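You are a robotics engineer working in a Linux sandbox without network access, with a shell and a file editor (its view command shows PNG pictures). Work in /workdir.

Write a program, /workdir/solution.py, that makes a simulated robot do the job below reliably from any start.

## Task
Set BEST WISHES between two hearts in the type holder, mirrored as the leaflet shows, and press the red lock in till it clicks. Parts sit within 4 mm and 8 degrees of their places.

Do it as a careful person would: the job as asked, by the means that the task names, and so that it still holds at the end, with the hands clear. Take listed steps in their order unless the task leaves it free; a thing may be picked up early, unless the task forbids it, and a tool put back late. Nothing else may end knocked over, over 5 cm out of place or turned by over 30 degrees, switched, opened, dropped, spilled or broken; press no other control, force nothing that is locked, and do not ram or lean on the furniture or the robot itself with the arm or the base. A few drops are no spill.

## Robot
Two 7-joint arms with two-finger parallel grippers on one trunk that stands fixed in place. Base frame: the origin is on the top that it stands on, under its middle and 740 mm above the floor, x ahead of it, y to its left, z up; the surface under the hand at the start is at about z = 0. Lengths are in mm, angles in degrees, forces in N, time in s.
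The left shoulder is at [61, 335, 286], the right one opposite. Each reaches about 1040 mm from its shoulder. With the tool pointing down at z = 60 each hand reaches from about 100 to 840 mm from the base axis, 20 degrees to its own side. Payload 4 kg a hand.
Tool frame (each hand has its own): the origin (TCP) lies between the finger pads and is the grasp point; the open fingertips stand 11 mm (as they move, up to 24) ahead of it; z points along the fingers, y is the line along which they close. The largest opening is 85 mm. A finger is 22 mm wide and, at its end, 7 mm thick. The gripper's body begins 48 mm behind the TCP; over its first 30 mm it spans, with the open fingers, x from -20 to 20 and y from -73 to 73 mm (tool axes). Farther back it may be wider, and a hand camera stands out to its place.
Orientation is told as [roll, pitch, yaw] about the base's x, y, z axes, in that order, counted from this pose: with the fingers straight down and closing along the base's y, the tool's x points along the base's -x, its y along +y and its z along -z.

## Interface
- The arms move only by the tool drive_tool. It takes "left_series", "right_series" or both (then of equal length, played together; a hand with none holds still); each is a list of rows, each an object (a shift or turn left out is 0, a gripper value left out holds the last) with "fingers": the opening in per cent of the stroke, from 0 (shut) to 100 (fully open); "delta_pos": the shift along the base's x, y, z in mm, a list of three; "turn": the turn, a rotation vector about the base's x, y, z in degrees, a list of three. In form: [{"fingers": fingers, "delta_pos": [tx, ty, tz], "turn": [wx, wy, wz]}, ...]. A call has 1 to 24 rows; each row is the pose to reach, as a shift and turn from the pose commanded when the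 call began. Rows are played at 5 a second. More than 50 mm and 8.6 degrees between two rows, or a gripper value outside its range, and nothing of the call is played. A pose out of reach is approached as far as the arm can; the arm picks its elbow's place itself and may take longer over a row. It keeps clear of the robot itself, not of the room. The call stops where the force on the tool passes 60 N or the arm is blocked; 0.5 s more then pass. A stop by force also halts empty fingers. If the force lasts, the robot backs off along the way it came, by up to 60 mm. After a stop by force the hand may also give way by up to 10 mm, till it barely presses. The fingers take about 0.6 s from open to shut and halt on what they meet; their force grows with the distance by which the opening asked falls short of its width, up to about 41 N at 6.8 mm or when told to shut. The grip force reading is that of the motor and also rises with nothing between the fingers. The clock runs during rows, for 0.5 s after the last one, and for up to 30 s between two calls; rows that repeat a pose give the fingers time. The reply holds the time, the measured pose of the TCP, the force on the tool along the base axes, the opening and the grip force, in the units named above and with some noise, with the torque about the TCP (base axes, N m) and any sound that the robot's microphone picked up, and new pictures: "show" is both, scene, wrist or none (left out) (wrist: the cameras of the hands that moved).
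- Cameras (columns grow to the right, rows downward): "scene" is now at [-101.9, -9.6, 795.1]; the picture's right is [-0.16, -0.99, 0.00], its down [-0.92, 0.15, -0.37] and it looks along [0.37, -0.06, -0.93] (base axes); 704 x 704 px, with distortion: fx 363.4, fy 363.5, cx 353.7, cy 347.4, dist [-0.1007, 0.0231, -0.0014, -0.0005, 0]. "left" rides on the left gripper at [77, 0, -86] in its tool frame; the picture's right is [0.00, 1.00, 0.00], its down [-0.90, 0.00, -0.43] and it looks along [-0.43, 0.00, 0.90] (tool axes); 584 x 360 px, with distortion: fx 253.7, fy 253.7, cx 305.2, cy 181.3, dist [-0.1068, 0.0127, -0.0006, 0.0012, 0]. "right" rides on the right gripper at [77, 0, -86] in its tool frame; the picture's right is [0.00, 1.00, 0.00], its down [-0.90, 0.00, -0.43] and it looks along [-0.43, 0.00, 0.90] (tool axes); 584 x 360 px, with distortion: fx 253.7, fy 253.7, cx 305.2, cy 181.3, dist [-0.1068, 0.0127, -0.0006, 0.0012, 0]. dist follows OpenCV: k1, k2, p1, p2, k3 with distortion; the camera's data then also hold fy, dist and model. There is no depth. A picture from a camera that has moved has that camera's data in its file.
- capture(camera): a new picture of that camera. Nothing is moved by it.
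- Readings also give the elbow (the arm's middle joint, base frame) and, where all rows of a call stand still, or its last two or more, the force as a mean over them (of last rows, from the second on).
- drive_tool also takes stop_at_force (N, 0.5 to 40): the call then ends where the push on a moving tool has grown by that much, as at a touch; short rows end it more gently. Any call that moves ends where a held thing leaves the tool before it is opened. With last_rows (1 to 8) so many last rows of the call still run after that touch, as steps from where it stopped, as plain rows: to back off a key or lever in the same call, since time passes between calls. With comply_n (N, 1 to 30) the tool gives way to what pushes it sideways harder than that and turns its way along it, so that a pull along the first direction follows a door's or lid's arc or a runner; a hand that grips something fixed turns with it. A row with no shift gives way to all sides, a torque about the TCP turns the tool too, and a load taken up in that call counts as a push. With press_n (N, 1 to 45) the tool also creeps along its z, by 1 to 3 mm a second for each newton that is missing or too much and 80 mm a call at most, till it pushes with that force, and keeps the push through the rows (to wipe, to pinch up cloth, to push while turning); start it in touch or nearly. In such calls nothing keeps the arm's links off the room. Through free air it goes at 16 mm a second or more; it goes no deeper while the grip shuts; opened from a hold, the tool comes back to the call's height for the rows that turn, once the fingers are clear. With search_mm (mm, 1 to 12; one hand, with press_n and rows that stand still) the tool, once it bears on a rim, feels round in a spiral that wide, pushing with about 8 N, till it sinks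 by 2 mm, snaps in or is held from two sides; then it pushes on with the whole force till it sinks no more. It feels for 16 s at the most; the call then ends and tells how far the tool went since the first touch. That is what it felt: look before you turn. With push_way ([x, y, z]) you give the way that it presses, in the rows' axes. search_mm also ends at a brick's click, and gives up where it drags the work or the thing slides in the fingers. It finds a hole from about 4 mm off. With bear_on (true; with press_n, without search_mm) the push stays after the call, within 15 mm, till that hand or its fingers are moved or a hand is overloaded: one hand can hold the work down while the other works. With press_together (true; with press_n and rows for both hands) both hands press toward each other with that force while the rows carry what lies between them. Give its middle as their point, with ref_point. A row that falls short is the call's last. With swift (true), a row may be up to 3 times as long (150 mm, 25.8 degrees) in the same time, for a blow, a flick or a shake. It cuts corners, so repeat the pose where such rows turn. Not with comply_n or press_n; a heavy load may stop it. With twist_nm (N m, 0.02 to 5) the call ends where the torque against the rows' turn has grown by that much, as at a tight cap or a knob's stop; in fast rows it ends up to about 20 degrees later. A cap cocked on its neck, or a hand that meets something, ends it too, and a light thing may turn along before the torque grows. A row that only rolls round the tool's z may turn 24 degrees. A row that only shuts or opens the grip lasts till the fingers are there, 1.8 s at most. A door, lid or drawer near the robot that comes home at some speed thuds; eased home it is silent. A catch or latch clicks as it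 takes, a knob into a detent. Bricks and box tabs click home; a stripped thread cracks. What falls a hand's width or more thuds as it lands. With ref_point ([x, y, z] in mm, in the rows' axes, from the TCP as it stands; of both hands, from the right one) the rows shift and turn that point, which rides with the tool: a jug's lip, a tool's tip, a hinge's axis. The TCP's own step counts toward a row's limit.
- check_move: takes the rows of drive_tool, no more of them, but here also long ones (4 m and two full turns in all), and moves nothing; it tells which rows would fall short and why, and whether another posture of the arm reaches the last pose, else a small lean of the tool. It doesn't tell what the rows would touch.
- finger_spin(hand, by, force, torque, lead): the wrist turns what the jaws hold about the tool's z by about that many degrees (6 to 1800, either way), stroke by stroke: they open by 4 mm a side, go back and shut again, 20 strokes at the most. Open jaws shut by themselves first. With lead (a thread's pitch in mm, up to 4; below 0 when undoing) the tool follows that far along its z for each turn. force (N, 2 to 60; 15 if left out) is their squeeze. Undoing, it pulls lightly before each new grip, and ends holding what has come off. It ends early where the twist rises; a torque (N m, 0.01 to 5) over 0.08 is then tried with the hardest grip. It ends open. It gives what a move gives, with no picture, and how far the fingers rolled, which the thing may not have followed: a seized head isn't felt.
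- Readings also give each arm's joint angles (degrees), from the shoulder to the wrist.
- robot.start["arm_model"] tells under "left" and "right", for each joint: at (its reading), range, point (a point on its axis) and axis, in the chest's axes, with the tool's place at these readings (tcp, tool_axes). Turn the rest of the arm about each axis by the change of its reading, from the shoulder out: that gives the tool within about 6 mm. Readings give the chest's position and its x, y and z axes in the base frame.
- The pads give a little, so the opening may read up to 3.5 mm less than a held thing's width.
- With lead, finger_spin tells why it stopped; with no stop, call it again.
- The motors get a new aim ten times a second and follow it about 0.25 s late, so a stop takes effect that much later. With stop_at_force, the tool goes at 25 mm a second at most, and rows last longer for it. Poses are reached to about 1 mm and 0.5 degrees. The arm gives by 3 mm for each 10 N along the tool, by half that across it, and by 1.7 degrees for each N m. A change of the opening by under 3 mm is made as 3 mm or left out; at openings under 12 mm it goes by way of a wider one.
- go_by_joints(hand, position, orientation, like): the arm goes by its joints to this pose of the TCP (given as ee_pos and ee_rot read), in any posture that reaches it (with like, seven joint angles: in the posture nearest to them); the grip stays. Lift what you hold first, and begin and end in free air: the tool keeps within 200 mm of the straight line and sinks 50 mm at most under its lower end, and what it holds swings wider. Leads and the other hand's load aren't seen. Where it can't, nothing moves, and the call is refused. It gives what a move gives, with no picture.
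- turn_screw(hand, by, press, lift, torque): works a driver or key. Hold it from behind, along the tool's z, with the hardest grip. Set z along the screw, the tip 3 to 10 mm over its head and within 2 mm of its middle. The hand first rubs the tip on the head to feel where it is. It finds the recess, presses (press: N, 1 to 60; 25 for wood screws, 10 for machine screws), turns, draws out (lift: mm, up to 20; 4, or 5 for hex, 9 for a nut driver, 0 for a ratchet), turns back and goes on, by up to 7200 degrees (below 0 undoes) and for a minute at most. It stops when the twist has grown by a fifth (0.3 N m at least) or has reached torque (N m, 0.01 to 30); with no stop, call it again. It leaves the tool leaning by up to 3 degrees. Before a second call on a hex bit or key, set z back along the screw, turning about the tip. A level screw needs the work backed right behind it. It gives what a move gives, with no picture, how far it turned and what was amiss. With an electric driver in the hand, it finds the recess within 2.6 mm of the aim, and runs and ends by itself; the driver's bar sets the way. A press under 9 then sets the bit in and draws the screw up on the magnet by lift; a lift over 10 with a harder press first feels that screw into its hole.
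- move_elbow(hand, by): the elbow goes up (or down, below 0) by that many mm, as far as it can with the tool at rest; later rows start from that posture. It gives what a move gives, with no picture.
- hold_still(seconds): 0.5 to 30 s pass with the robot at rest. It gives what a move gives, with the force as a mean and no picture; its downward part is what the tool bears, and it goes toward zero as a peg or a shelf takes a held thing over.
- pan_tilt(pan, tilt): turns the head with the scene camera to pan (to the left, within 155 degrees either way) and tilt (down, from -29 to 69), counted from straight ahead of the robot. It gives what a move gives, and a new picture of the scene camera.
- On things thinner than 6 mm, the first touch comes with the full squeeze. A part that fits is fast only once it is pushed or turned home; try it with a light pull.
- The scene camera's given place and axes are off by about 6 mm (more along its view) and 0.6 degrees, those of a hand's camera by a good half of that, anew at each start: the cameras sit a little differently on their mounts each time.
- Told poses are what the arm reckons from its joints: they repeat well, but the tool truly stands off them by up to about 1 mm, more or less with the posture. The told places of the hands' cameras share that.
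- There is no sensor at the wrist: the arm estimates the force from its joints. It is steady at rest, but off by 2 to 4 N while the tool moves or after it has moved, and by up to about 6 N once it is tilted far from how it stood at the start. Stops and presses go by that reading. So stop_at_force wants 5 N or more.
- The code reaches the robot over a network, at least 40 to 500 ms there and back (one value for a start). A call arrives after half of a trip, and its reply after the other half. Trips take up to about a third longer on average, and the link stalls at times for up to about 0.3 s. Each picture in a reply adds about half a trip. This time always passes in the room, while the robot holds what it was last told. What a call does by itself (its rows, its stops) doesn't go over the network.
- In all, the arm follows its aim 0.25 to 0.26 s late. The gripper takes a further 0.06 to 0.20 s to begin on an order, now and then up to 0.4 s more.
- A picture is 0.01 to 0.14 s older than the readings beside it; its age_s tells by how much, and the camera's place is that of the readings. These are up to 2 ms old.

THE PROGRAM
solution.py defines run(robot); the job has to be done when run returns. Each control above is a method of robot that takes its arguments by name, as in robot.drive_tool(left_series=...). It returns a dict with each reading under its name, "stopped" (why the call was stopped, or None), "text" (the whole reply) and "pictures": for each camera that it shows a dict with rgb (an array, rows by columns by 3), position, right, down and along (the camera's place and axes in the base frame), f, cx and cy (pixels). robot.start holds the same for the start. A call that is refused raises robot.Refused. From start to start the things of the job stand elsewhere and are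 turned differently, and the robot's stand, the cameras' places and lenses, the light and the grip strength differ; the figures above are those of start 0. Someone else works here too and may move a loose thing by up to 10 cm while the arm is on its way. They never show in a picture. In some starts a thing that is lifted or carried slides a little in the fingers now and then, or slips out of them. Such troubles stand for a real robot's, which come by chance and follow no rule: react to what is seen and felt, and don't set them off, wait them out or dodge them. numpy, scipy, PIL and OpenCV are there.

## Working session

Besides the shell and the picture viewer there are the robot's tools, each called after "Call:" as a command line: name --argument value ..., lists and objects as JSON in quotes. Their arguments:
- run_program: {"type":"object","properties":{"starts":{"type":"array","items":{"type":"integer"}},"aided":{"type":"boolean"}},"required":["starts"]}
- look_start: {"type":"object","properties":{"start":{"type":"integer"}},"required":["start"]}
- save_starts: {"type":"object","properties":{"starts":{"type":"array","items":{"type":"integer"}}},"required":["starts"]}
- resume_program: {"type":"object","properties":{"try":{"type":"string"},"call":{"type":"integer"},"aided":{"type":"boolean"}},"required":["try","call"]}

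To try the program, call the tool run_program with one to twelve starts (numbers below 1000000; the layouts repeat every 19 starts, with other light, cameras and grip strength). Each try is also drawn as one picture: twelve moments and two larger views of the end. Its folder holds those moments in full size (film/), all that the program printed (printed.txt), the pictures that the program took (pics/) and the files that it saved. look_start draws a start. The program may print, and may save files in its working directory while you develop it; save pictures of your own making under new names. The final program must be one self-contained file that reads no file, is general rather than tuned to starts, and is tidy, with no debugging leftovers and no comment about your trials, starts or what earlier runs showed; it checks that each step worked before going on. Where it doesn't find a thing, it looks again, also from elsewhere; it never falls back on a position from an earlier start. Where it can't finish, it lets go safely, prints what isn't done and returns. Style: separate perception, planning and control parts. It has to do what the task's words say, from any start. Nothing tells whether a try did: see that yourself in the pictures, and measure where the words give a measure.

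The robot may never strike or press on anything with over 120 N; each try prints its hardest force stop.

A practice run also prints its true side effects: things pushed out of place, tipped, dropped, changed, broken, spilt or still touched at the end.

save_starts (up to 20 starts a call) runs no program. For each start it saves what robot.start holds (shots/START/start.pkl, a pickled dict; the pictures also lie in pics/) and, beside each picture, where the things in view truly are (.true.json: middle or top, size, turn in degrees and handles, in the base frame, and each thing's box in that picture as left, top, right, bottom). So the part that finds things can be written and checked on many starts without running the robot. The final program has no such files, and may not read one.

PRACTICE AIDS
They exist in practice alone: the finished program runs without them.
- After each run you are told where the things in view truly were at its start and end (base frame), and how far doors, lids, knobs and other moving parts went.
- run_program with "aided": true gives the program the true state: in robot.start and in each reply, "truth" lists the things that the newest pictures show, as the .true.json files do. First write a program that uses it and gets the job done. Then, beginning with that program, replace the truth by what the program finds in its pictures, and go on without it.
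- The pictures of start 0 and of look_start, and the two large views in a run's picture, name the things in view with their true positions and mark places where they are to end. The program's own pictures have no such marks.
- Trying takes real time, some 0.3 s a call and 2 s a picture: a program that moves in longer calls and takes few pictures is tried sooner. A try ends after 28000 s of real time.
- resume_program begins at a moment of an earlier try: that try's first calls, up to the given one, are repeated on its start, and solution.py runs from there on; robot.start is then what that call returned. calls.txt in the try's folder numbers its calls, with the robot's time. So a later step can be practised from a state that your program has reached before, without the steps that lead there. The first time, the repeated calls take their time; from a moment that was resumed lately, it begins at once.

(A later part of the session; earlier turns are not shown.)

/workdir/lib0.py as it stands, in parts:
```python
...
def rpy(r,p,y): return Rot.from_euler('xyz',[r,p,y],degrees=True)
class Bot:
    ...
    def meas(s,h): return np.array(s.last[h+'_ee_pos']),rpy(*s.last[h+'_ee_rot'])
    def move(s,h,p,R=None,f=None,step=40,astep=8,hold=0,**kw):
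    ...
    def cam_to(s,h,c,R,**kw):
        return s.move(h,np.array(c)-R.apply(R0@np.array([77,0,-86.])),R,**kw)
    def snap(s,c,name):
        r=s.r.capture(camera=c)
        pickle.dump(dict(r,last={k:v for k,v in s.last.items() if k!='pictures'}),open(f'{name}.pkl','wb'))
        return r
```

Call:
run_program --starts '[0]' --aided true

```text
start 0: the program ran to its end; ended at 48 s after 38 calls; force stops 0; side effects: none; picture: runs/003_start0/film.png
truly, at the start (base frame, mm): type holder middle [409.0, -50.0, 11.0], turned -90.0 degrees; heart type middle [417.0, -284.0, 18.0], turned -115.0 degrees; letter b type middle [200.0, 265.0, 18.0], turned -110.0 degrees; letter e type middle [368.0, -376.0, 18.0], turned -118.0 degrees; letter s type middle [186.0, 214.0, 18.0], turned -101.0 degrees; letter t type middle [393.0, -330.0, 18.0], turned -120.0 degrees; word space middle [214.0, 315.0, 16.0], turned -103.0 degrees; letter w type middle [230.0, 148.0, 18.0], turned -110.0 degrees; letter i type middle [291.0, -394.0, 18.0], turned -118.0 degrees; letter s type middle [272.0, 298.0, 18.0], turned -101.0 degrees; letter h type middle [340.0, -302.0, 18.0], turned -120.0 degrees; letter e type middle [244.0, 198.0, 18.0], turned -103.0 degrees; letter s type middle [364.0, -256.0, 18.0], turned -122.0 degrees; heart type middle [172.0, 164.0, 18.0], turned -106.0 degrees; spring lock middle [344.0, -422.0, 22.0], turned -118.0 degrees; leaflet middle [666.0, 19.0, 133.0], turned -92.0 degrees
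truly, at the end (base frame, mm): type holder middle [478.0, -96.0, 11.0], turned -90.0 degrees; heart type middle [417.0, -284.0, 18.0], turned -115.0 degrees; letter b type middle [200.0, 265.0, 18.0], turned -110.0 degrees; letter e type middle [368.0, -376.0, 18.0], turned -118.0 degrees; letter s type middle [186.0, 214.0, 18.0], turned -101.0 degrees; letter t type middle [393.0, -330.0, 18.0], turned -120.0 degrees; word space middle [214.0, 315.0, 16.0], turned -103.0 degrees; letter w type middle [230.0, 148.0, 18.0], turned -110.0 degrees; letter i type middle [291.0, -394.0, 18.0], turned -118.0 degrees; letter s type middle [272.0, 298.0, 18.0], turned -101.0 degrees; letter h type middle [340.0, -302.0, 18.0], turned -120.0 degrees; letter e type middle [244.0, 198.0, 18.0], turned -103.0 degrees; letter s type middle [364.0, -256.0, 18.0], turned -122.0 degrees; heart type middle [172.0, 164.0, 18.0], turned -106.0 degrees; spring lock middle [344.0, -422.0, 22.0], turned -118.0 degrees; letter a type middle [258.0, 248.0, 18.0], turned -101.0 degrees
], 'size': [13.0, 21.0, 23.0], 'yaw': -101.0, 'tilt': 0, 'foot_top_z': [6.0, 29.0]}, {'name': 'letter h type', 'centre': [340.0, -302.0, 18.0], 'size': [16.0, 21.0, 23.0], 'yaw': -120.0, 'tilt': 0, 'foot_top_z': [6.0, 29.0]}, {'name': 'letter e type', 'centre': [244.0, 198.0, 18.0], 'size': [12.0, 21.0, 23.0], 'yaw': -103.0, 'tilt': 0, 'foot_top_z': [6.0, 29.0]}, {'name': 'letter s type', 'centre': [364.0, -256.0, 18.0], 'size': [13.0, 21.0, 23.0], 'yaw': -122.0, 'tilt': 0, 'foot_top_z': [6.0, 29.0]}, {'name': 'heart type', 'centre': [172.0, 164.0, 18.0], 'size': [19.0, 21.0, 23.0], 'yaw': -106.0, 'tilt': 0, 'foot_top_z': [6.0, 29.0]}, {'name': 'spring lock', 'centre': [344.0, -422.0, 22.0], 'size': [20.0, 21.0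, 32.0], 'yaw': -118.0, 'tilt': 0, 'foot_top_z': [6.0, 38.0]}, {'name': 'leaflet', 'centre': [666.0, 19.0, 133.0], 'size': [420.0, 193.0, 265.0], 'yaw': -92.0, 'tilt': 0, 'foot_top_z': [0.0, 265.0]}]
time: 3.4
left_ee_pos: [510.7, 19.6, 204.1]
left_ee_rot: [-0.2, -35.9, 0.3]
left_contact_force: [-0.5, -2.1, 1.0]
left_moment: [0.03, 0.38, 0.51]
left_width: 85.2
left_grasp_force: 0.1
left_joint angles: [50.5, 25.1, 2.2, 107.3, 51.2, 33.1, 90.7]
left_elbow: [177.9, 196.0, 667.0]
right_ee_pos: [400.0, -399.7, 300.2]
right_ee_rot: [0.0, 0.0, 0.0]
right_contact_force: [1.6, 1.6, -1.9]
right_moment: [-0.23, 0.11, 0.15]
right_width: 85.2
right_grasp_force: 0.1
right_joint angles: [-71.0, 29.4, -88.5, 99.4, 29.8, 81.1, 157.5]
right_elbow: [115.1, -524.0, 655.1]
left joints allow a turn about the tool's z of: [90.0, -360.0]
chest position: [-0.1, 0.0, 285.9]
chest axes: [[1.0, 0.0, 0.0], [0.0, 1.0, 0.0], [0.0, 0.0, 1.0]]
head pan, tilt: [-9.4, 68.2]
taken dict_keys(['stopped', 'text', 'taken', 'truth', 'pictures'])
time: 32.6
left_ee_pos: [373.9, -69.9, 70.4]
left_ee_rot: [0.1, -0.1, -90.2]
left_contact_force: [-1.4, -0.8, -0.1]
left_moment: [-0.07, -0.15, 0.06]
left_width: 85.2
left_grasp_force: 0.2
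left_joint angles: [19.6, 59.4, -61.7, 90.5, 56.4, 65.5, 175.3]
left_elbow: [401.0, 217.9, 504.9]
right_ee_pos: [399.9, -399.8, 300.2]
right_ee_rot: [0.0, 0.0, 0.0]
right_contact_force: [1.5, 1.5, -1.9]
right_moment: [-0.27, 0.13, 0.15]
right_width: 85.2
right_grasp_force: 0.0
right_joint angles: [-71.0, 29.4, -88.6, 99.5, 29.8, 81.0, 157.6]
right_elbow: [114.1, -524.0, 654.9]
left joints allow a turn about the tool's z of: [0.0, -360.0]
chest position: [-0.1, 0.0, 285.9]
chest axes: [[1.0, 0.0, 0.0], [0.0, 1.0, 0.0], [0.0, 0.0, 1.0]]
head pan, tilt: [-9.4, 68.2]
```

```bash
cd /workdir; ls runs/003_start0 runs/003_start0/pics; cat runs/003_start0/calls.txt | cut -c1-200 | head -20; cat > tmp/v.py <<'E'
import pickle, sys, numpy as np, cv2
def im(f):
    d=pickle.load(open(f,'rb')); return list(d['pictures'].values())[0]['rgb']
D='runs/003_start0/'
up=lambda a,k=2: cv2.resize(a[::-1,::-1,::-1].copy(),None,fx=k,fy=k,interpolation=cv2.INTER_CUBIC)
cv2.imwrite('tmp/a.png',up(im(D+'l0.pkl'),2.5))
cv2.imwrite('tmp/b.png',np.vstack([np.hstack([up(im(D+f'l{k}.pkl'),1.7) for k in r]) for r in((1,4),(2,5),(3,6))]))
for n in 'l0 l1 l6 h0 h1 h2 h3 h4 h5'.split():
    d=pickle.load(open(D+n+'.pkl','rb')); print(n,d['last']['time'],[t['centre'] for t in d['truth'] if t['name']=='type holder'])
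E
python3 tmp/v.py
```

```text
runs/003_start0:
calls.txt
film
film.png
h0.pkl
h1.pkl
h2.pkl
h3.pkl
h4.pkl
h5.pkl
l0.pkl
l1.pkl
l2.pkl
l3.pkl
l4.pkl
l5.pkl
l6.pkl
pics
printed.txt
s0.pkl
solution.py
t0.pkl
t1.pkl
t2.pkl
t3.pkl

runs/003_start0/pics:
000_left.json
000_left.png
000_right.json
000_right.png
000_scene.json
000_scene.png
003_left.json
003_left.png
006_left.json
006_left.png
008_left.json
008_left.png
010_left.json
010_left.png
013_left.json
013_left.png
016_left.json
016_left.png
018_left.json
018_left.png
022_left.json
022_left.png
024_left.json
024_left.png
026_left.json
026_left.png
029_left.json
029_left.png
031_left.json
031_left.png
034_left.json
034_left.png
038_left.json
038_left.png
040_left.json
040_left.png
042_right.json
042_right.png
045_right.json
045_right.png
046_scene.json
046_scene.png
1 1.5 s drive_tool
2 3.4 s drive_tool
3 3.6 s capture
4 5.8 s drive_tool
5 6.1 s capture
6 8.2 s drive_tool
7 8.4 s capture
8 10.5 s drive_tool
9 10.8 s capture
10 13.6 s drive_tool
11 13.8 s capture
12 15.9 s drive_tool
13 16.2 s capture
14 18.1 s drive_tool
15 18.4 s capture
16 20.7 s drive_tool
17 22.4 s drive_tool
18 22.7 s capture
19 24.6 s drive_tool
20 24.9 s capture
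l0 3.4 [[409.0, -50.0, 11.0]]
l1 5.8 [[409.0, -50.0, 11.0]]
l6 18.1 [[409.0, -50.0, 11.0]]
h0 22.4 [[460.0, -85.0, 11.0]]
h1 24.6 [[478.0, -96.0, 11.0]]
h2 26.7 [[478.0, -96.0, 11.0]]
h3 28.8 [[478.0, -96.0, 11.0]]
h4 32.6 [[478.0, -96.0, 11.0]]
h5 34.6 [[478.0, -96.0, 11.0]]
```

View /workdir/runs/003_start0/film.png

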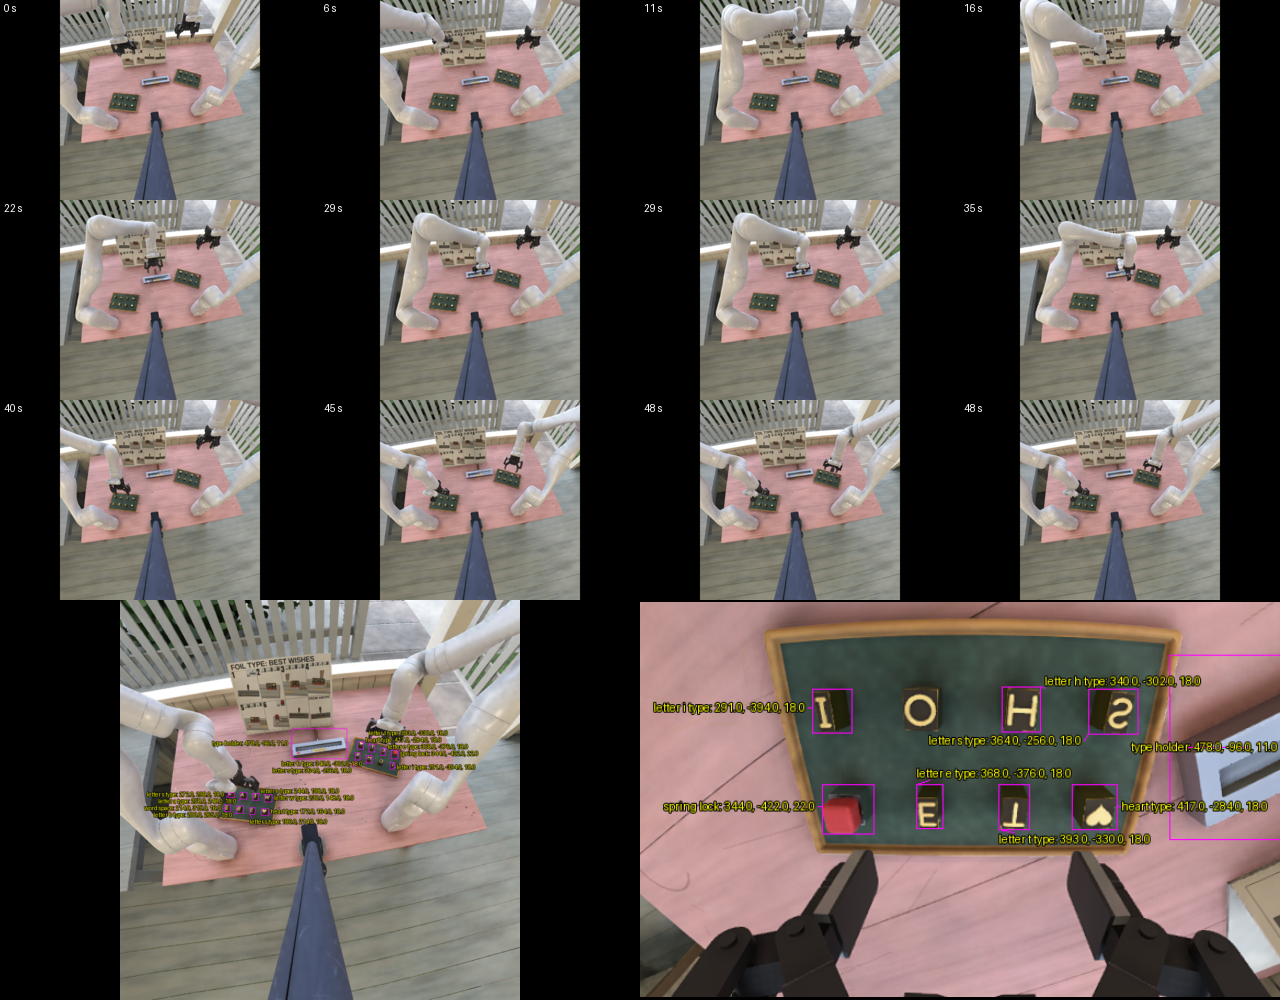

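View /workdir/tmp/b.png

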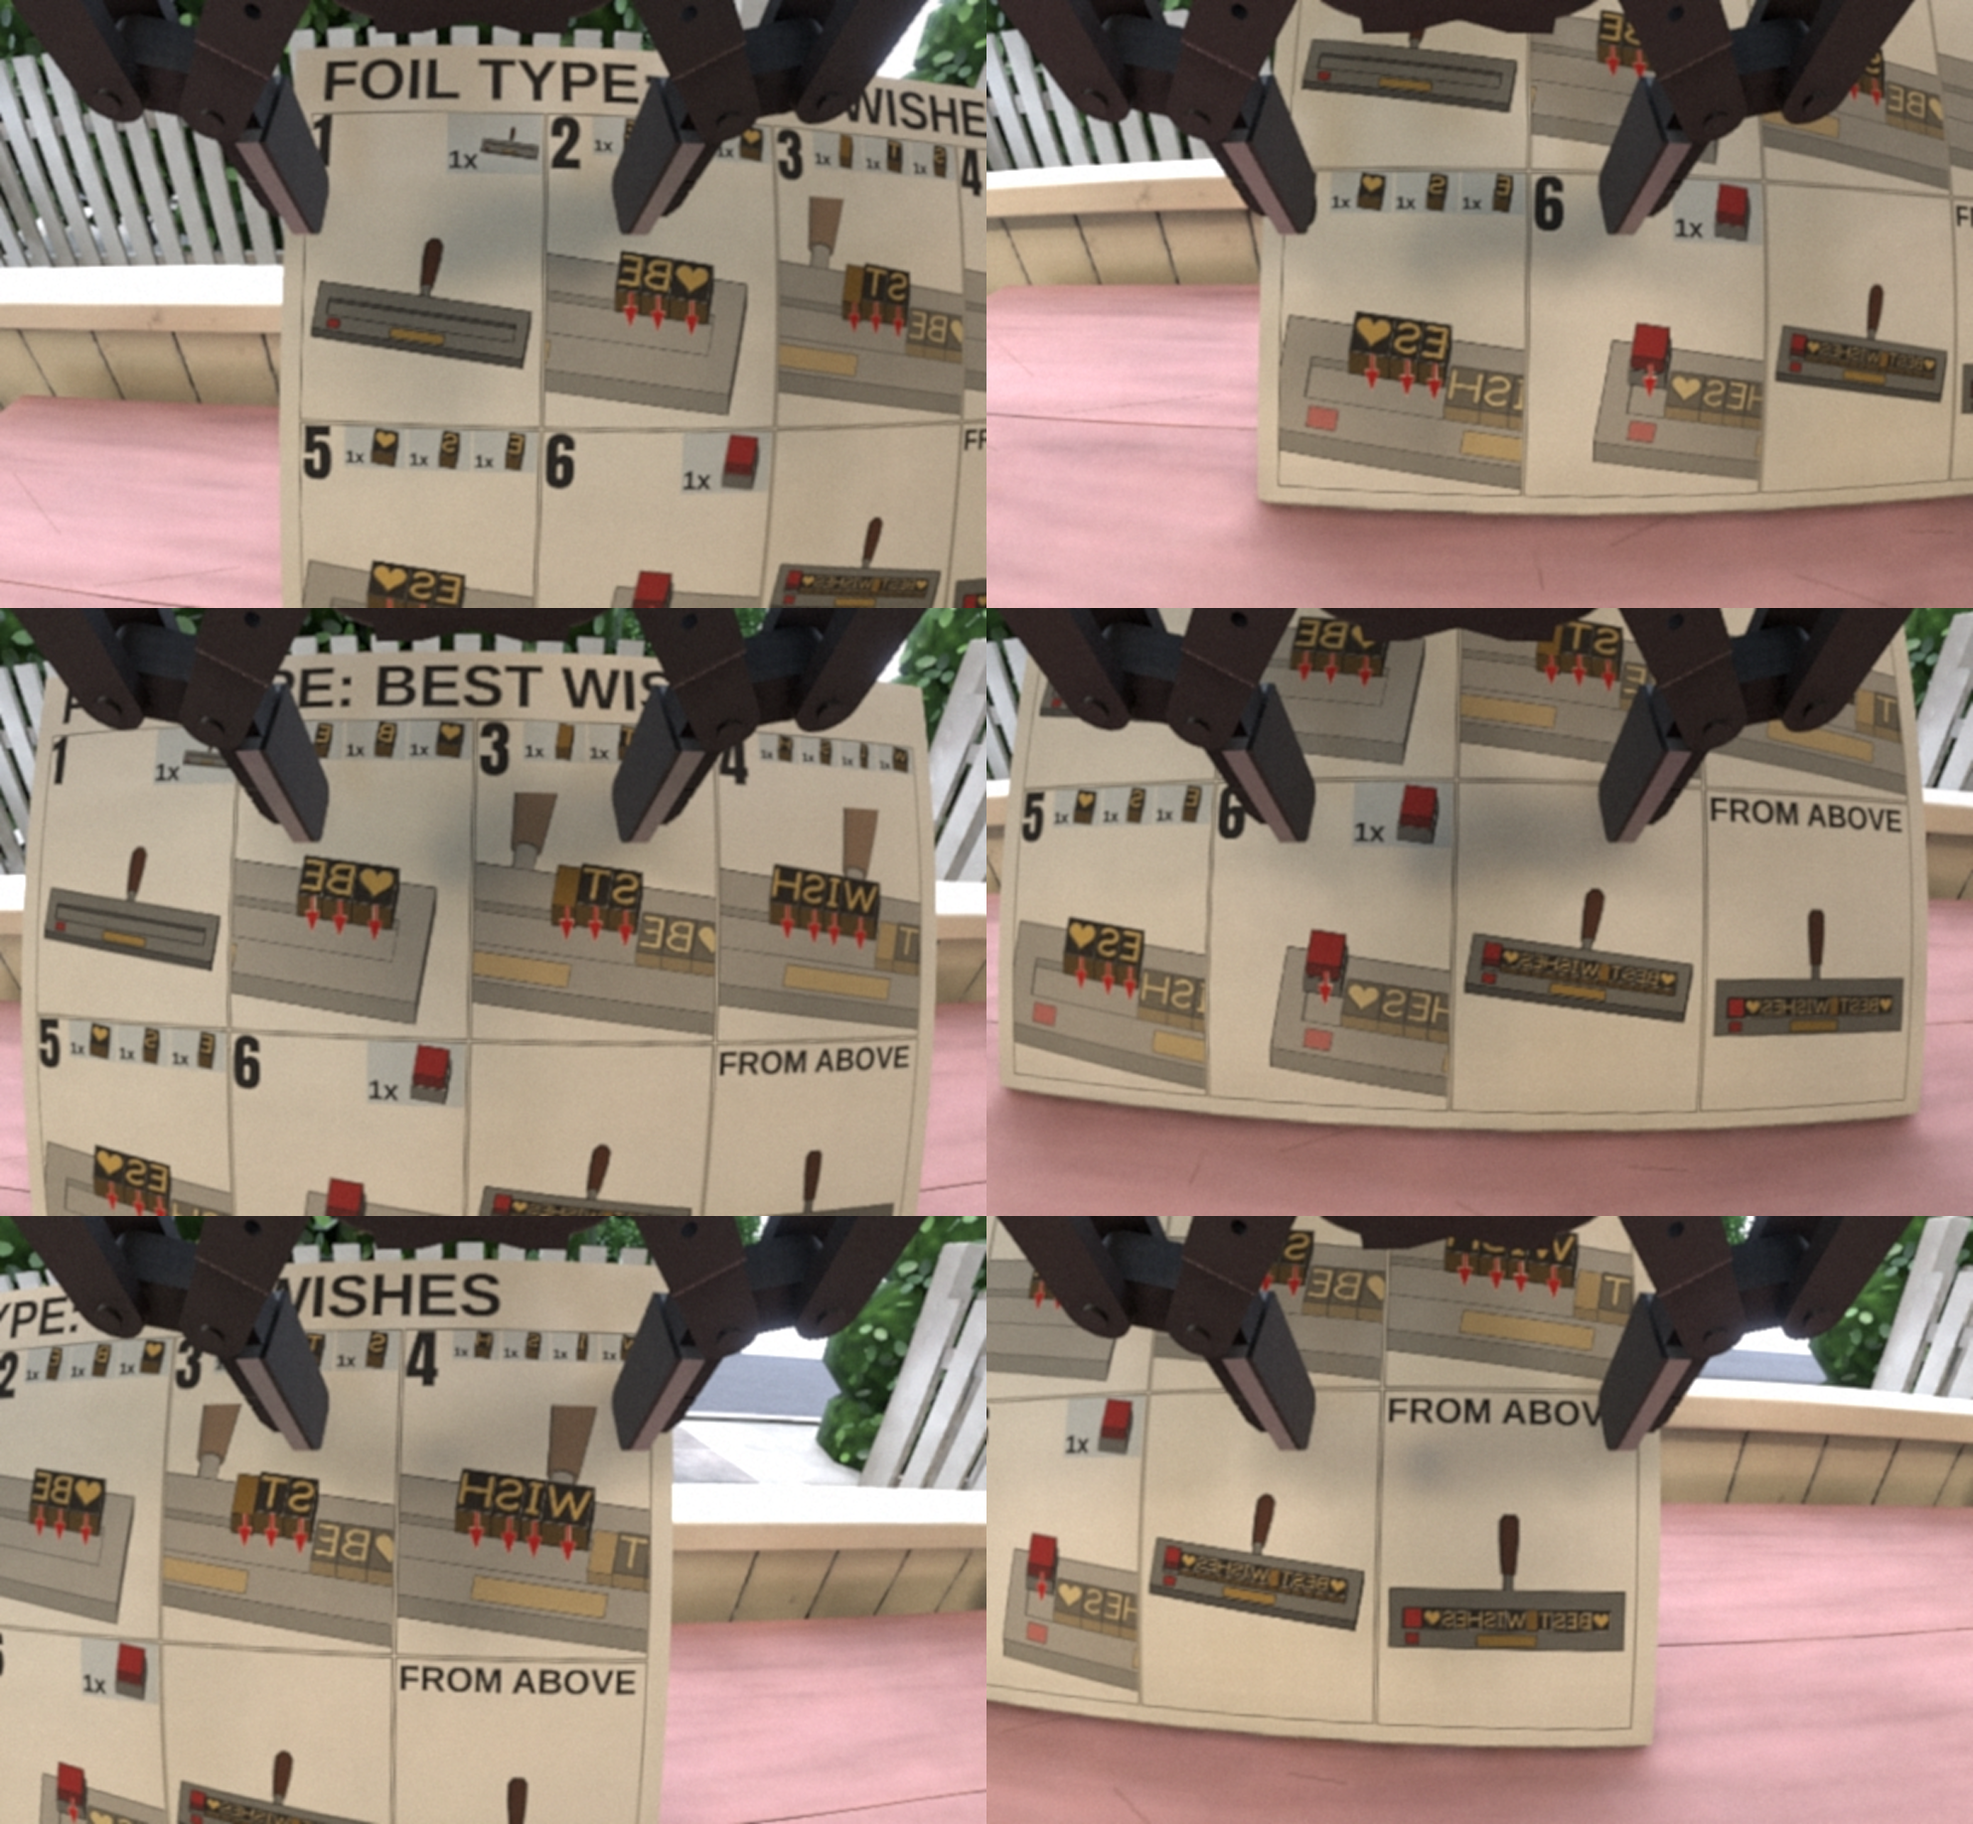

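```bash
cd /workdir; cat > tmp/v.py <<'E'
import pickle, sys, numpy as np, cv2
def im(f):
    d=pickle.load(open(f,'rb')); return list(d['pictures'].values())[0]['rgb']
D='runs/003_start0/'
up=lambda a,k=2: cv2.resize(a[::-1,::-1,::-1].copy(),None,fx=k,fy=k,interpolation=cv2.INTER_CUBIC)
cv2.imwrite('tmp/b.png',np.vstack([np.hstack([up(im(D+f'{k}.pkl'),1.7) for k in r]) for r in(('h2','h3'),('h4','h5'),('t0','t1'),('t2','t3'))]))
E
python3 tmp/v.py
```

```text
(no output)
```

View /workdir/tmp/b.png

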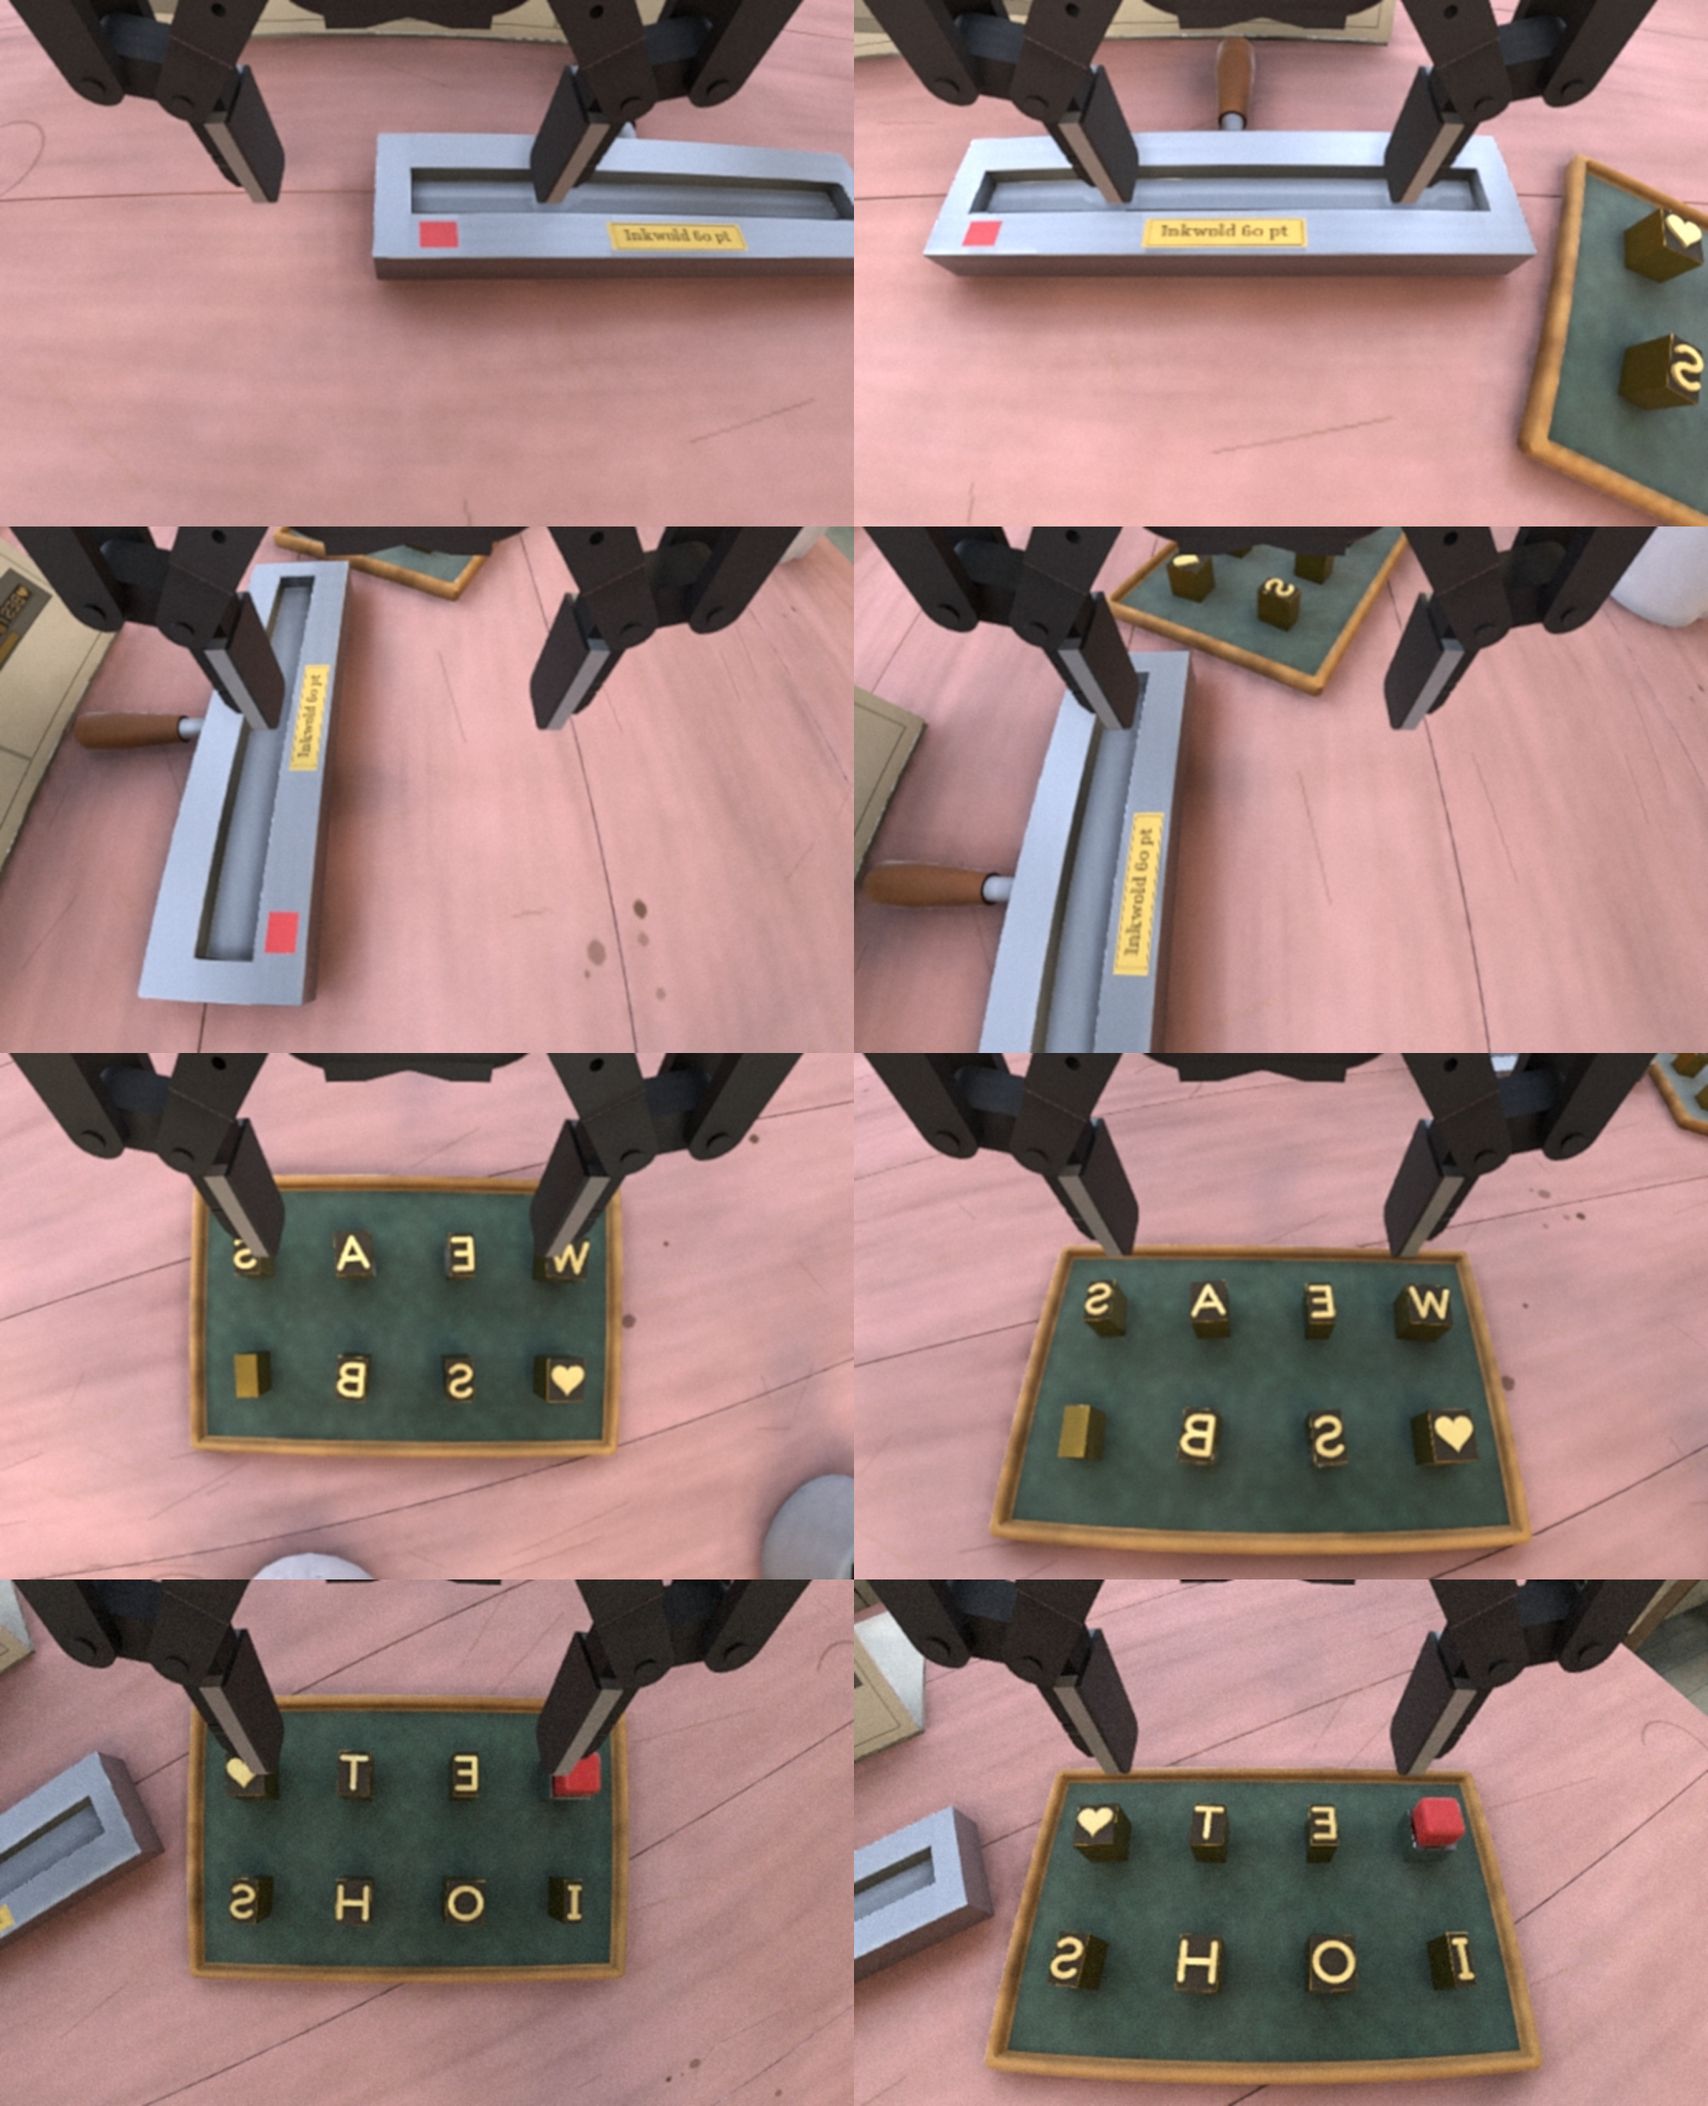

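```bash
cd /workdir; cat lib0.py > solution.py; cat >> solution.py <<'E'
def run(robot):
    b=Bot(robot)
    T=robot.start['truth']
    def th(T,n): return [t for t in T if t['name']==n][0]
    H=np.array(th(T,'type holder')['centre'])
    b.move('right',[350,-400,250])
    b.move('left',[H[0]-35,H[1],120],hold=10)
    H=np.array(th(b.snap('scene','s0')['truth'],'type holder')['centre']);yaw=np.radians(th(T,'type holder')['yaw'])
    C=H[:2]-39*np.array([-np.sin(yaw),np.cos(yaw)])
    for h,park in(('left',[300,350,200]),('right',[300,-350,200])):
        k=0
        for y,z in((0,110),(45,70),(90,110),(90,50),(135,80),(180,110),(180,60),(225,80),(270,100)):
            R=rpy(0,0,y)
            b.move(h,np.r_[C,z]+R.apply([25,0,0]),R,hold=2); b.snap(h,f'H{h}{k}');k+=1
            print(h,y,b.last[h+'_joint angles'],np.round(b.meas(h)[0]-b.cmd[h][0],1),b.last[h+'_ee_rot'])
        for y in (180,90):
            R=rpy(0,40,y)
            b.cam_to(h,np.r_[C,115],R,hold=2); b.snap(h,f'H{h}{k}');k+=1
        b.move(h,np.r_[C,150],rpy(0,0,90))
        P=[t for t in T if t['size'][1]==21 and (t['centre'][1]>0)==(h=='left')]
        for i,t in enumerate(P):
            R=rpy(0,42,t['yaw']+270)
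            b.cam_to(h,np.r_[t['centre'][:2],100],R,hold=2); b.snap(h,f'P{h}{i}_'+t['name'].replace(' ','_'))
        c=np.mean([t['centre'][:2] for t in P],0)
        k=0
        for y,z in((270,100),(225,80),(180,70),(135,100),(90,65),(45,90),(0,70)):
            R=rpy(0,0,y)
            b.move(h,np.r_[c,z]+R.apply([35,0,0]),R,hold=2); b.snap(h,f'T{h}{k}');k+=1
            print(h,y,b.last[h+'_joint angles'],np.round(b.meas(h)[0]-b.cmd[h][0],1),b.last[h+'_ee_rot'])
        b.move(h,park,rpy(0,0,90))
E
```

```text
(no output)
```

Call:
run_program --starts '[16]' --aided true

```text
start 16: the program ran to its end; ended at 137 s after 107 calls; force stops 2, the hardest at 67 N; side effects: none; picture: runs/004_start16/film.png
truly, at the start (base frame, mm): type holder middle [275.0, 43.0, 11.0], turned -88.0 degrees; heart type middle [404.0, -200.0, 18.0], turned -88.0 degrees; letter b type middle [325.0, 352.0, 18.0], turned -65.0 degrees; letter e type middle [402.0, -304.0, 18.0], turned -91.0 degrees; letter s type middle [351.0, 306.0, 18.0], turned -56.0 degrees; letter t type middle [403.0, -252.0, 18.0], turned -93.0 degrees; word space middle [300.0, 397.0, 16.0], turned -58.0 degrees; letter w type middle [428.0, 290.0, 18.0], turned -65.0 degrees; letter i type middle [341.0, -355.0, 18.0], turned -91.0 degrees; letter s type middle [353.0, 426.0, 18.0], turned -56.0 degrees; letter h type middle [343.0, -251.0, 18.0], turned -93.0 degrees; letter e type middle [403.0, 335.0, 18.0], turned -58.0 degrees; letter s type middle [344.0, -199.0, 18.0], turned -95.0 degrees; heart type middle [376.0, 261.0, 18.0], turned -61.0 degrees; spring lock middle [401.0, -356.0, 22.0], turned -91.0 degrees; leaflet middle [606.0, -90.0, 133.0], turned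 -84.0 degrees
truly, at the end (base frame, mm): type holder middle [280.0, 40.0, 11.0], turned -91.0 degrees; heart type middle [404.0, -200.0, 18.0], turned -88.0 degrees; letter b type middle [391.0, 335.0, 18.0], turned -38.0 degrees; letter e type middle [402.0, -304.0, 18.0], turned -91.0 degrees; letter s type middle [416.0, 322.0, 18.0], turned -78.0 degrees; letter t type middle [403.0, -252.0, 18.0], turned -93.0 degrees; word space middle [396.0, 369.0, 16.0], turned -96.0 degrees; letter w type middle [457.0, 199.0, 18.0], turned -99.0 degrees; letter i type middle [341.0, -355.0, 18.0], turned -91.0 degrees; letter s type middle [454.0, 364.0, 18.0], turned -98.0 degrees; letter h type middle [343.0, -251.0, 18.0], turned -93.0 degrees; letter e type middle [457.0, 249.0, 18.0], turned -98.0 degrees; letter s type middle [344.0, -199.0, 18.0], turned -95.0 degrees; heart type middle [394.0, 201.0, 18.0], turned -94.0 degrees; spring lock middle [401.0, -356.0, 22.0], turned -91.0 degrees; letter o type middle [342.0, -303.0, 18.0], turned -93.0 degrees
 limit at 67 N (the readings are from after the stop); the commanded pose is now the measured one
STOP stopped in row 4 (left hand): the held thing left the tool; the commanded pose is now the measured one
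left 270 [5.8, 20.3, 1.5, 129.9, -1.7, 29.9, -92.6] [-0.8 -0.4 -1.8] [0.0, -0.3, -90.3]
left 225 [-4.4, 22.3, -9.6, 134.8, 8.9, 23.8, -57.2] [-0.2 -0.9 -1.8] [-0.2, -0.3, -135.5]
left 180 [-17.8, 24.6, -20.3, 136.9, 22.8, 21.8, -21.8] [-0.2 -0.9 -1.9] [0.1, -0.4, 179.7]
left 135 [-38.0, 24.0, -40.4, 132.4, 29.8, 32.9, 19.9] [-0.1 -0.8 -1.4] [0.0, -0.5, 134.5]
left 90 [-41.2, 35.0, -45.8, 130.6, 49.3, 33.4, 47.5] [-0.9 -1.1 -1.8] [-0.1, -0.4, 89.6]
left 45 [-47.9, 40.0, -61.2, 124.8, 51.6, 46.2, 87.8] [-0.2 -0.9 -1.6] [0.0, -0.3, 44.7]
left 0 [-45.2, 49.5, -67.4, 124.2, 62.0, 52.5, 119.3] [-0.3 -1.1 -2. ] [-0.2, -0.1, -0.2]
right 0 [31.2, 38.7, -45.8, 106.4, 35.6, 50.3, 85.5] [ 0.3 -0.3 -0.2] [0.0, 0.0, 0.0]
right 45 [30.3, 48.3, -52.9, 106.0, 48.9, 51.8, 118.1] [-0.1 -0.7  0.2] [0.2, 0.1, 44.9]
right 90 [26.8, 50.5, -66.2, 103.9, 52.3, 62.8, 157.3] [ 0.2 -0.7 -0.2] [0.2, -0.1, 90.0]
right 90 [29.6, 55.5, -60.3, 106.8, 59.1, 56.2, 152.5] [ 0.3 -0.5 -0.4] [0.2, -0.1, 89.9]
right 135 [31.5, 97.2, -116.5, 108.4, 88.8, 117.5, 175.1] [-0.2 -0.8 -0.8] [-0.2, 0.2, 133.6]
right 180 [31.5, 97.2, -116.5, 108.4, 88.8, 117.5, 175.1] [  7.1  17.  -30.7] [-0.2, 0.2, 133.5]
right 180 [31.0, 99.2, -115.6, 109.4, 90.7, 117.3, 174.9] [ 7.7 14.4  3.5] [-0.1, 0.2, 133.1]
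right 225 [31.1, 99.1, -115.6, 109.4, 90.7, 117.3, 174.9] [  0.5  32.1 -16.2] [-0.2, 0.2, 133.1]
right 270 [31.1, 99.1, -115.6, 109.4, 90.7, 117.3, 174.9] [-17.2  39.5 -36.2] [-0.2, 0.2, 133.1]
STOP stopped in row 11 (right hand): the force on the tool passed its limit at 67 N (the readings are from after the stop); the commanded pose is now the measured one
right 270 [4.5, 86.6, -97.7, 136.6, 88.4, 117.4, 175.1] [-24.2 137.1 -41.3] [-9.1, 23.7, 133.0]
right 225 [8.2, 75.9, -80.7, 120.3, 75.4, 99.4, 144.0] [-23.9 137.3 -40.5] [-9.4, 23.6, 88.0]
right 180 [4.5, 77.6, -78.2, 105.9, 64.1, 94.3, 118.6] [-23.8 136.6 -40.8] [-9.1, 23.6, 43.1]
right 135 [-4.8, 74.2, -78.3, 99.1, 51.8, 85.6, 92.9] [-23.7 136.8 -40.8] [-9.2, 23.8, -1.9]
right 90 [-16.4, 74.3, -73.0, 105.0, 51.7, 64.0, 61.6] [-24.  136.7 -40.6] [-9.2, 23.6, -46.8]
right 45 [-26.6, 61.5, -66.7, 118.7, 52.3, 37.1, 23.0] [-24.1 136.7 -40.3] [-9.4, 23.6, -92.0]
right 0 [4.8, 37.9, -13.7, 137.4, 44.7, -15.2, -14.8] [-24.  136.8 -40.3] [-9.0, 23.5, -136.9]
```

```bash
cd /workdir; head -14 runs/004_start16/printed.txt; cat > tmp/v.py <<'E'
import pickle, sys, numpy as np, cv2, glob
def im(f):
    d=pickle.load(open(f,'rb')); print(f,d['last']['left_ee_pos'],d['last']['left_ee_rot'],d['last']['left_joint angles']); return list(d['pictures'].values())[0]['rgb']
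D='runs/004_start16/'
fs=sorted(glob.glob(D+'Pleft*'))+[D+'Tleft0.pkl',D+'Hleft3.pkl']
I=[im(f)[::-1,::-1,::-1] for f in fs]
cv2.imwrite('tmp/b.png',np.vstack([np.hstack(I[i*3:i*3+3]) for i in range(3)]))
E
python3 tmp/v.py
```

```text
left 0 [14.6, 37.0, -58.5, 119.3, 43.5, 48.3, 80.8] [-0.6 -0.2 -0.3] [0.0, -0.1, -0.1]
left 45 [24.4, 34.0, -40.7, 125.2, 39.9, 34.2, 40.5] [-0.   0.1  0.3] [0.0, 0.2, 45.1]
left 90 [29.5, 23.9, -34.2, 125.9, 22.8, 36.0, 10.1] [-0.3  0.2  0. ] [-0.1, 0.1, 89.8]
left 90 [37.7, 31.9, -24.5, 129.5, 32.3, 24.3, 1.5] [-0.5  0.3 -0.3] [0.0, 0.1, 89.7]
left 135 [47.5, 25.2, -15.7, 128.6, 14.8, 27.7, -30.1] [-0.4 -0.1  0.3] [-0.2, 0.1, 135.2]
left 180 [58.6, 20.8, -4.6, 125.1, 3.0, 34.1, -65.5] [-0.3 -0.1  0.2] [0.1, 0.1, -179.9]
left 180 [59.6, 28.2, -3.4, 127.9, 4.1, 23.9, -66.5] [-0.  -0.5  0.3] [0.1, 0.1, -179.9]
left 225 [69.0, 26.4, 8.5, 124.0, -7.4, 29.8, -100.0] [-0.4  0.   0. ] [0.2, 0.0, -135.0]
left 270 [77.4, 26.1, 22.6, 120.0, -16.4, 37.1, -133.6] [ 0.1 -0.3  0.4] [-0.2, 0.2, -90.1]
STOP stopped in row 7 (left hand): the held thing left the tool; the commanded pose is now the measured one
STOP stopped in row 8 (left hand): the force on the tool passed its limit at 67 N (the readings are from after the stop); the commanded pose is now the measured one
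STOP stopped in row 4 (left hand): the held thing left the tool; the commanded pose is now the measured one
left 270 [5.8, 20.3, 1.5, 129.9, -1.7, 29.9, -92.6] [-0.8 -0.4 -1.8] [0.0, -0.3, -90.3]
left 225 [-4.4, 22.3, -9.6, 134.8, 8.9, 23.8, -57.2] [-0.2 -0.9 -1.8] [-0.2, -0.3, -135.5]
runs/004_start16/Pleft0_letter_b_type.pkl [316.8, 336.1, 17.2] [3.5, 33.6, -49.6] [39.2, 48.1, 25.8, 120.7, 2.4, 41.5, -148.2]
runs/004_start16/Pleft1_letter_s_type.pkl [337.0, 307.0, 15.3] [6.1, 35.9, -39.6] [39.4, 51.6, 25.2, 111.2, -1.3, 51.9, -154.8]
runs/004_start16/Pleft2_word_space.pkl [303.0, 383.8, 14.2] [6.4, 32.7, -40.8] [33.6, 48.2, 28.8, 125.2, 2.1, 35.6, -148.0]
runs/004_start16/Pleft3_letter_w_type.pkl [421.0, 290.0, 15.6] [6.1, 34.9, -48.2] [38.9, 55.1, 25.6, 97.7, 1.5, 58.4, -149.3]
runs/004_start16/Pleft4_letter_s_type.pkl [389.9, 354.0, 17.4] [9.4, 38.4, -96.2] [62.3, 55.7, 43.4, 134.6, 30.2, 8.0, -142.4]
runs/004_start16/Pleft5_letter_e_type.pkl [391.5, 350.9, 16.8] [6.2, 42.5, -120.4] [75.1, 69.6, 57.9, 145.7, 31.9, -19.1, -131.2]
runs/004_start16/Pleft6_heart_type.pkl [372.8, 287.0, 17.6] [5.6, 43.4, -125.2] [86.4, 65.2, 51.9, 142.7, 26.8, -6.3, -132.9]
runs/004_start16/Tleft0.pkl [361.5, 302.7, 98.2] [0.0, -0.3, -90.3] [5.8, 20.3, 1.5, 129.9, -1.7, 29.9, -92.6]
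runs/004_start16/Hleft3.pkl [235.5, 66.9, 49.7] [0.0, 0.1, 89.7] [37.7, 31.9, -24.5, 129.5, 32.3, 24.3, 1.5]
```

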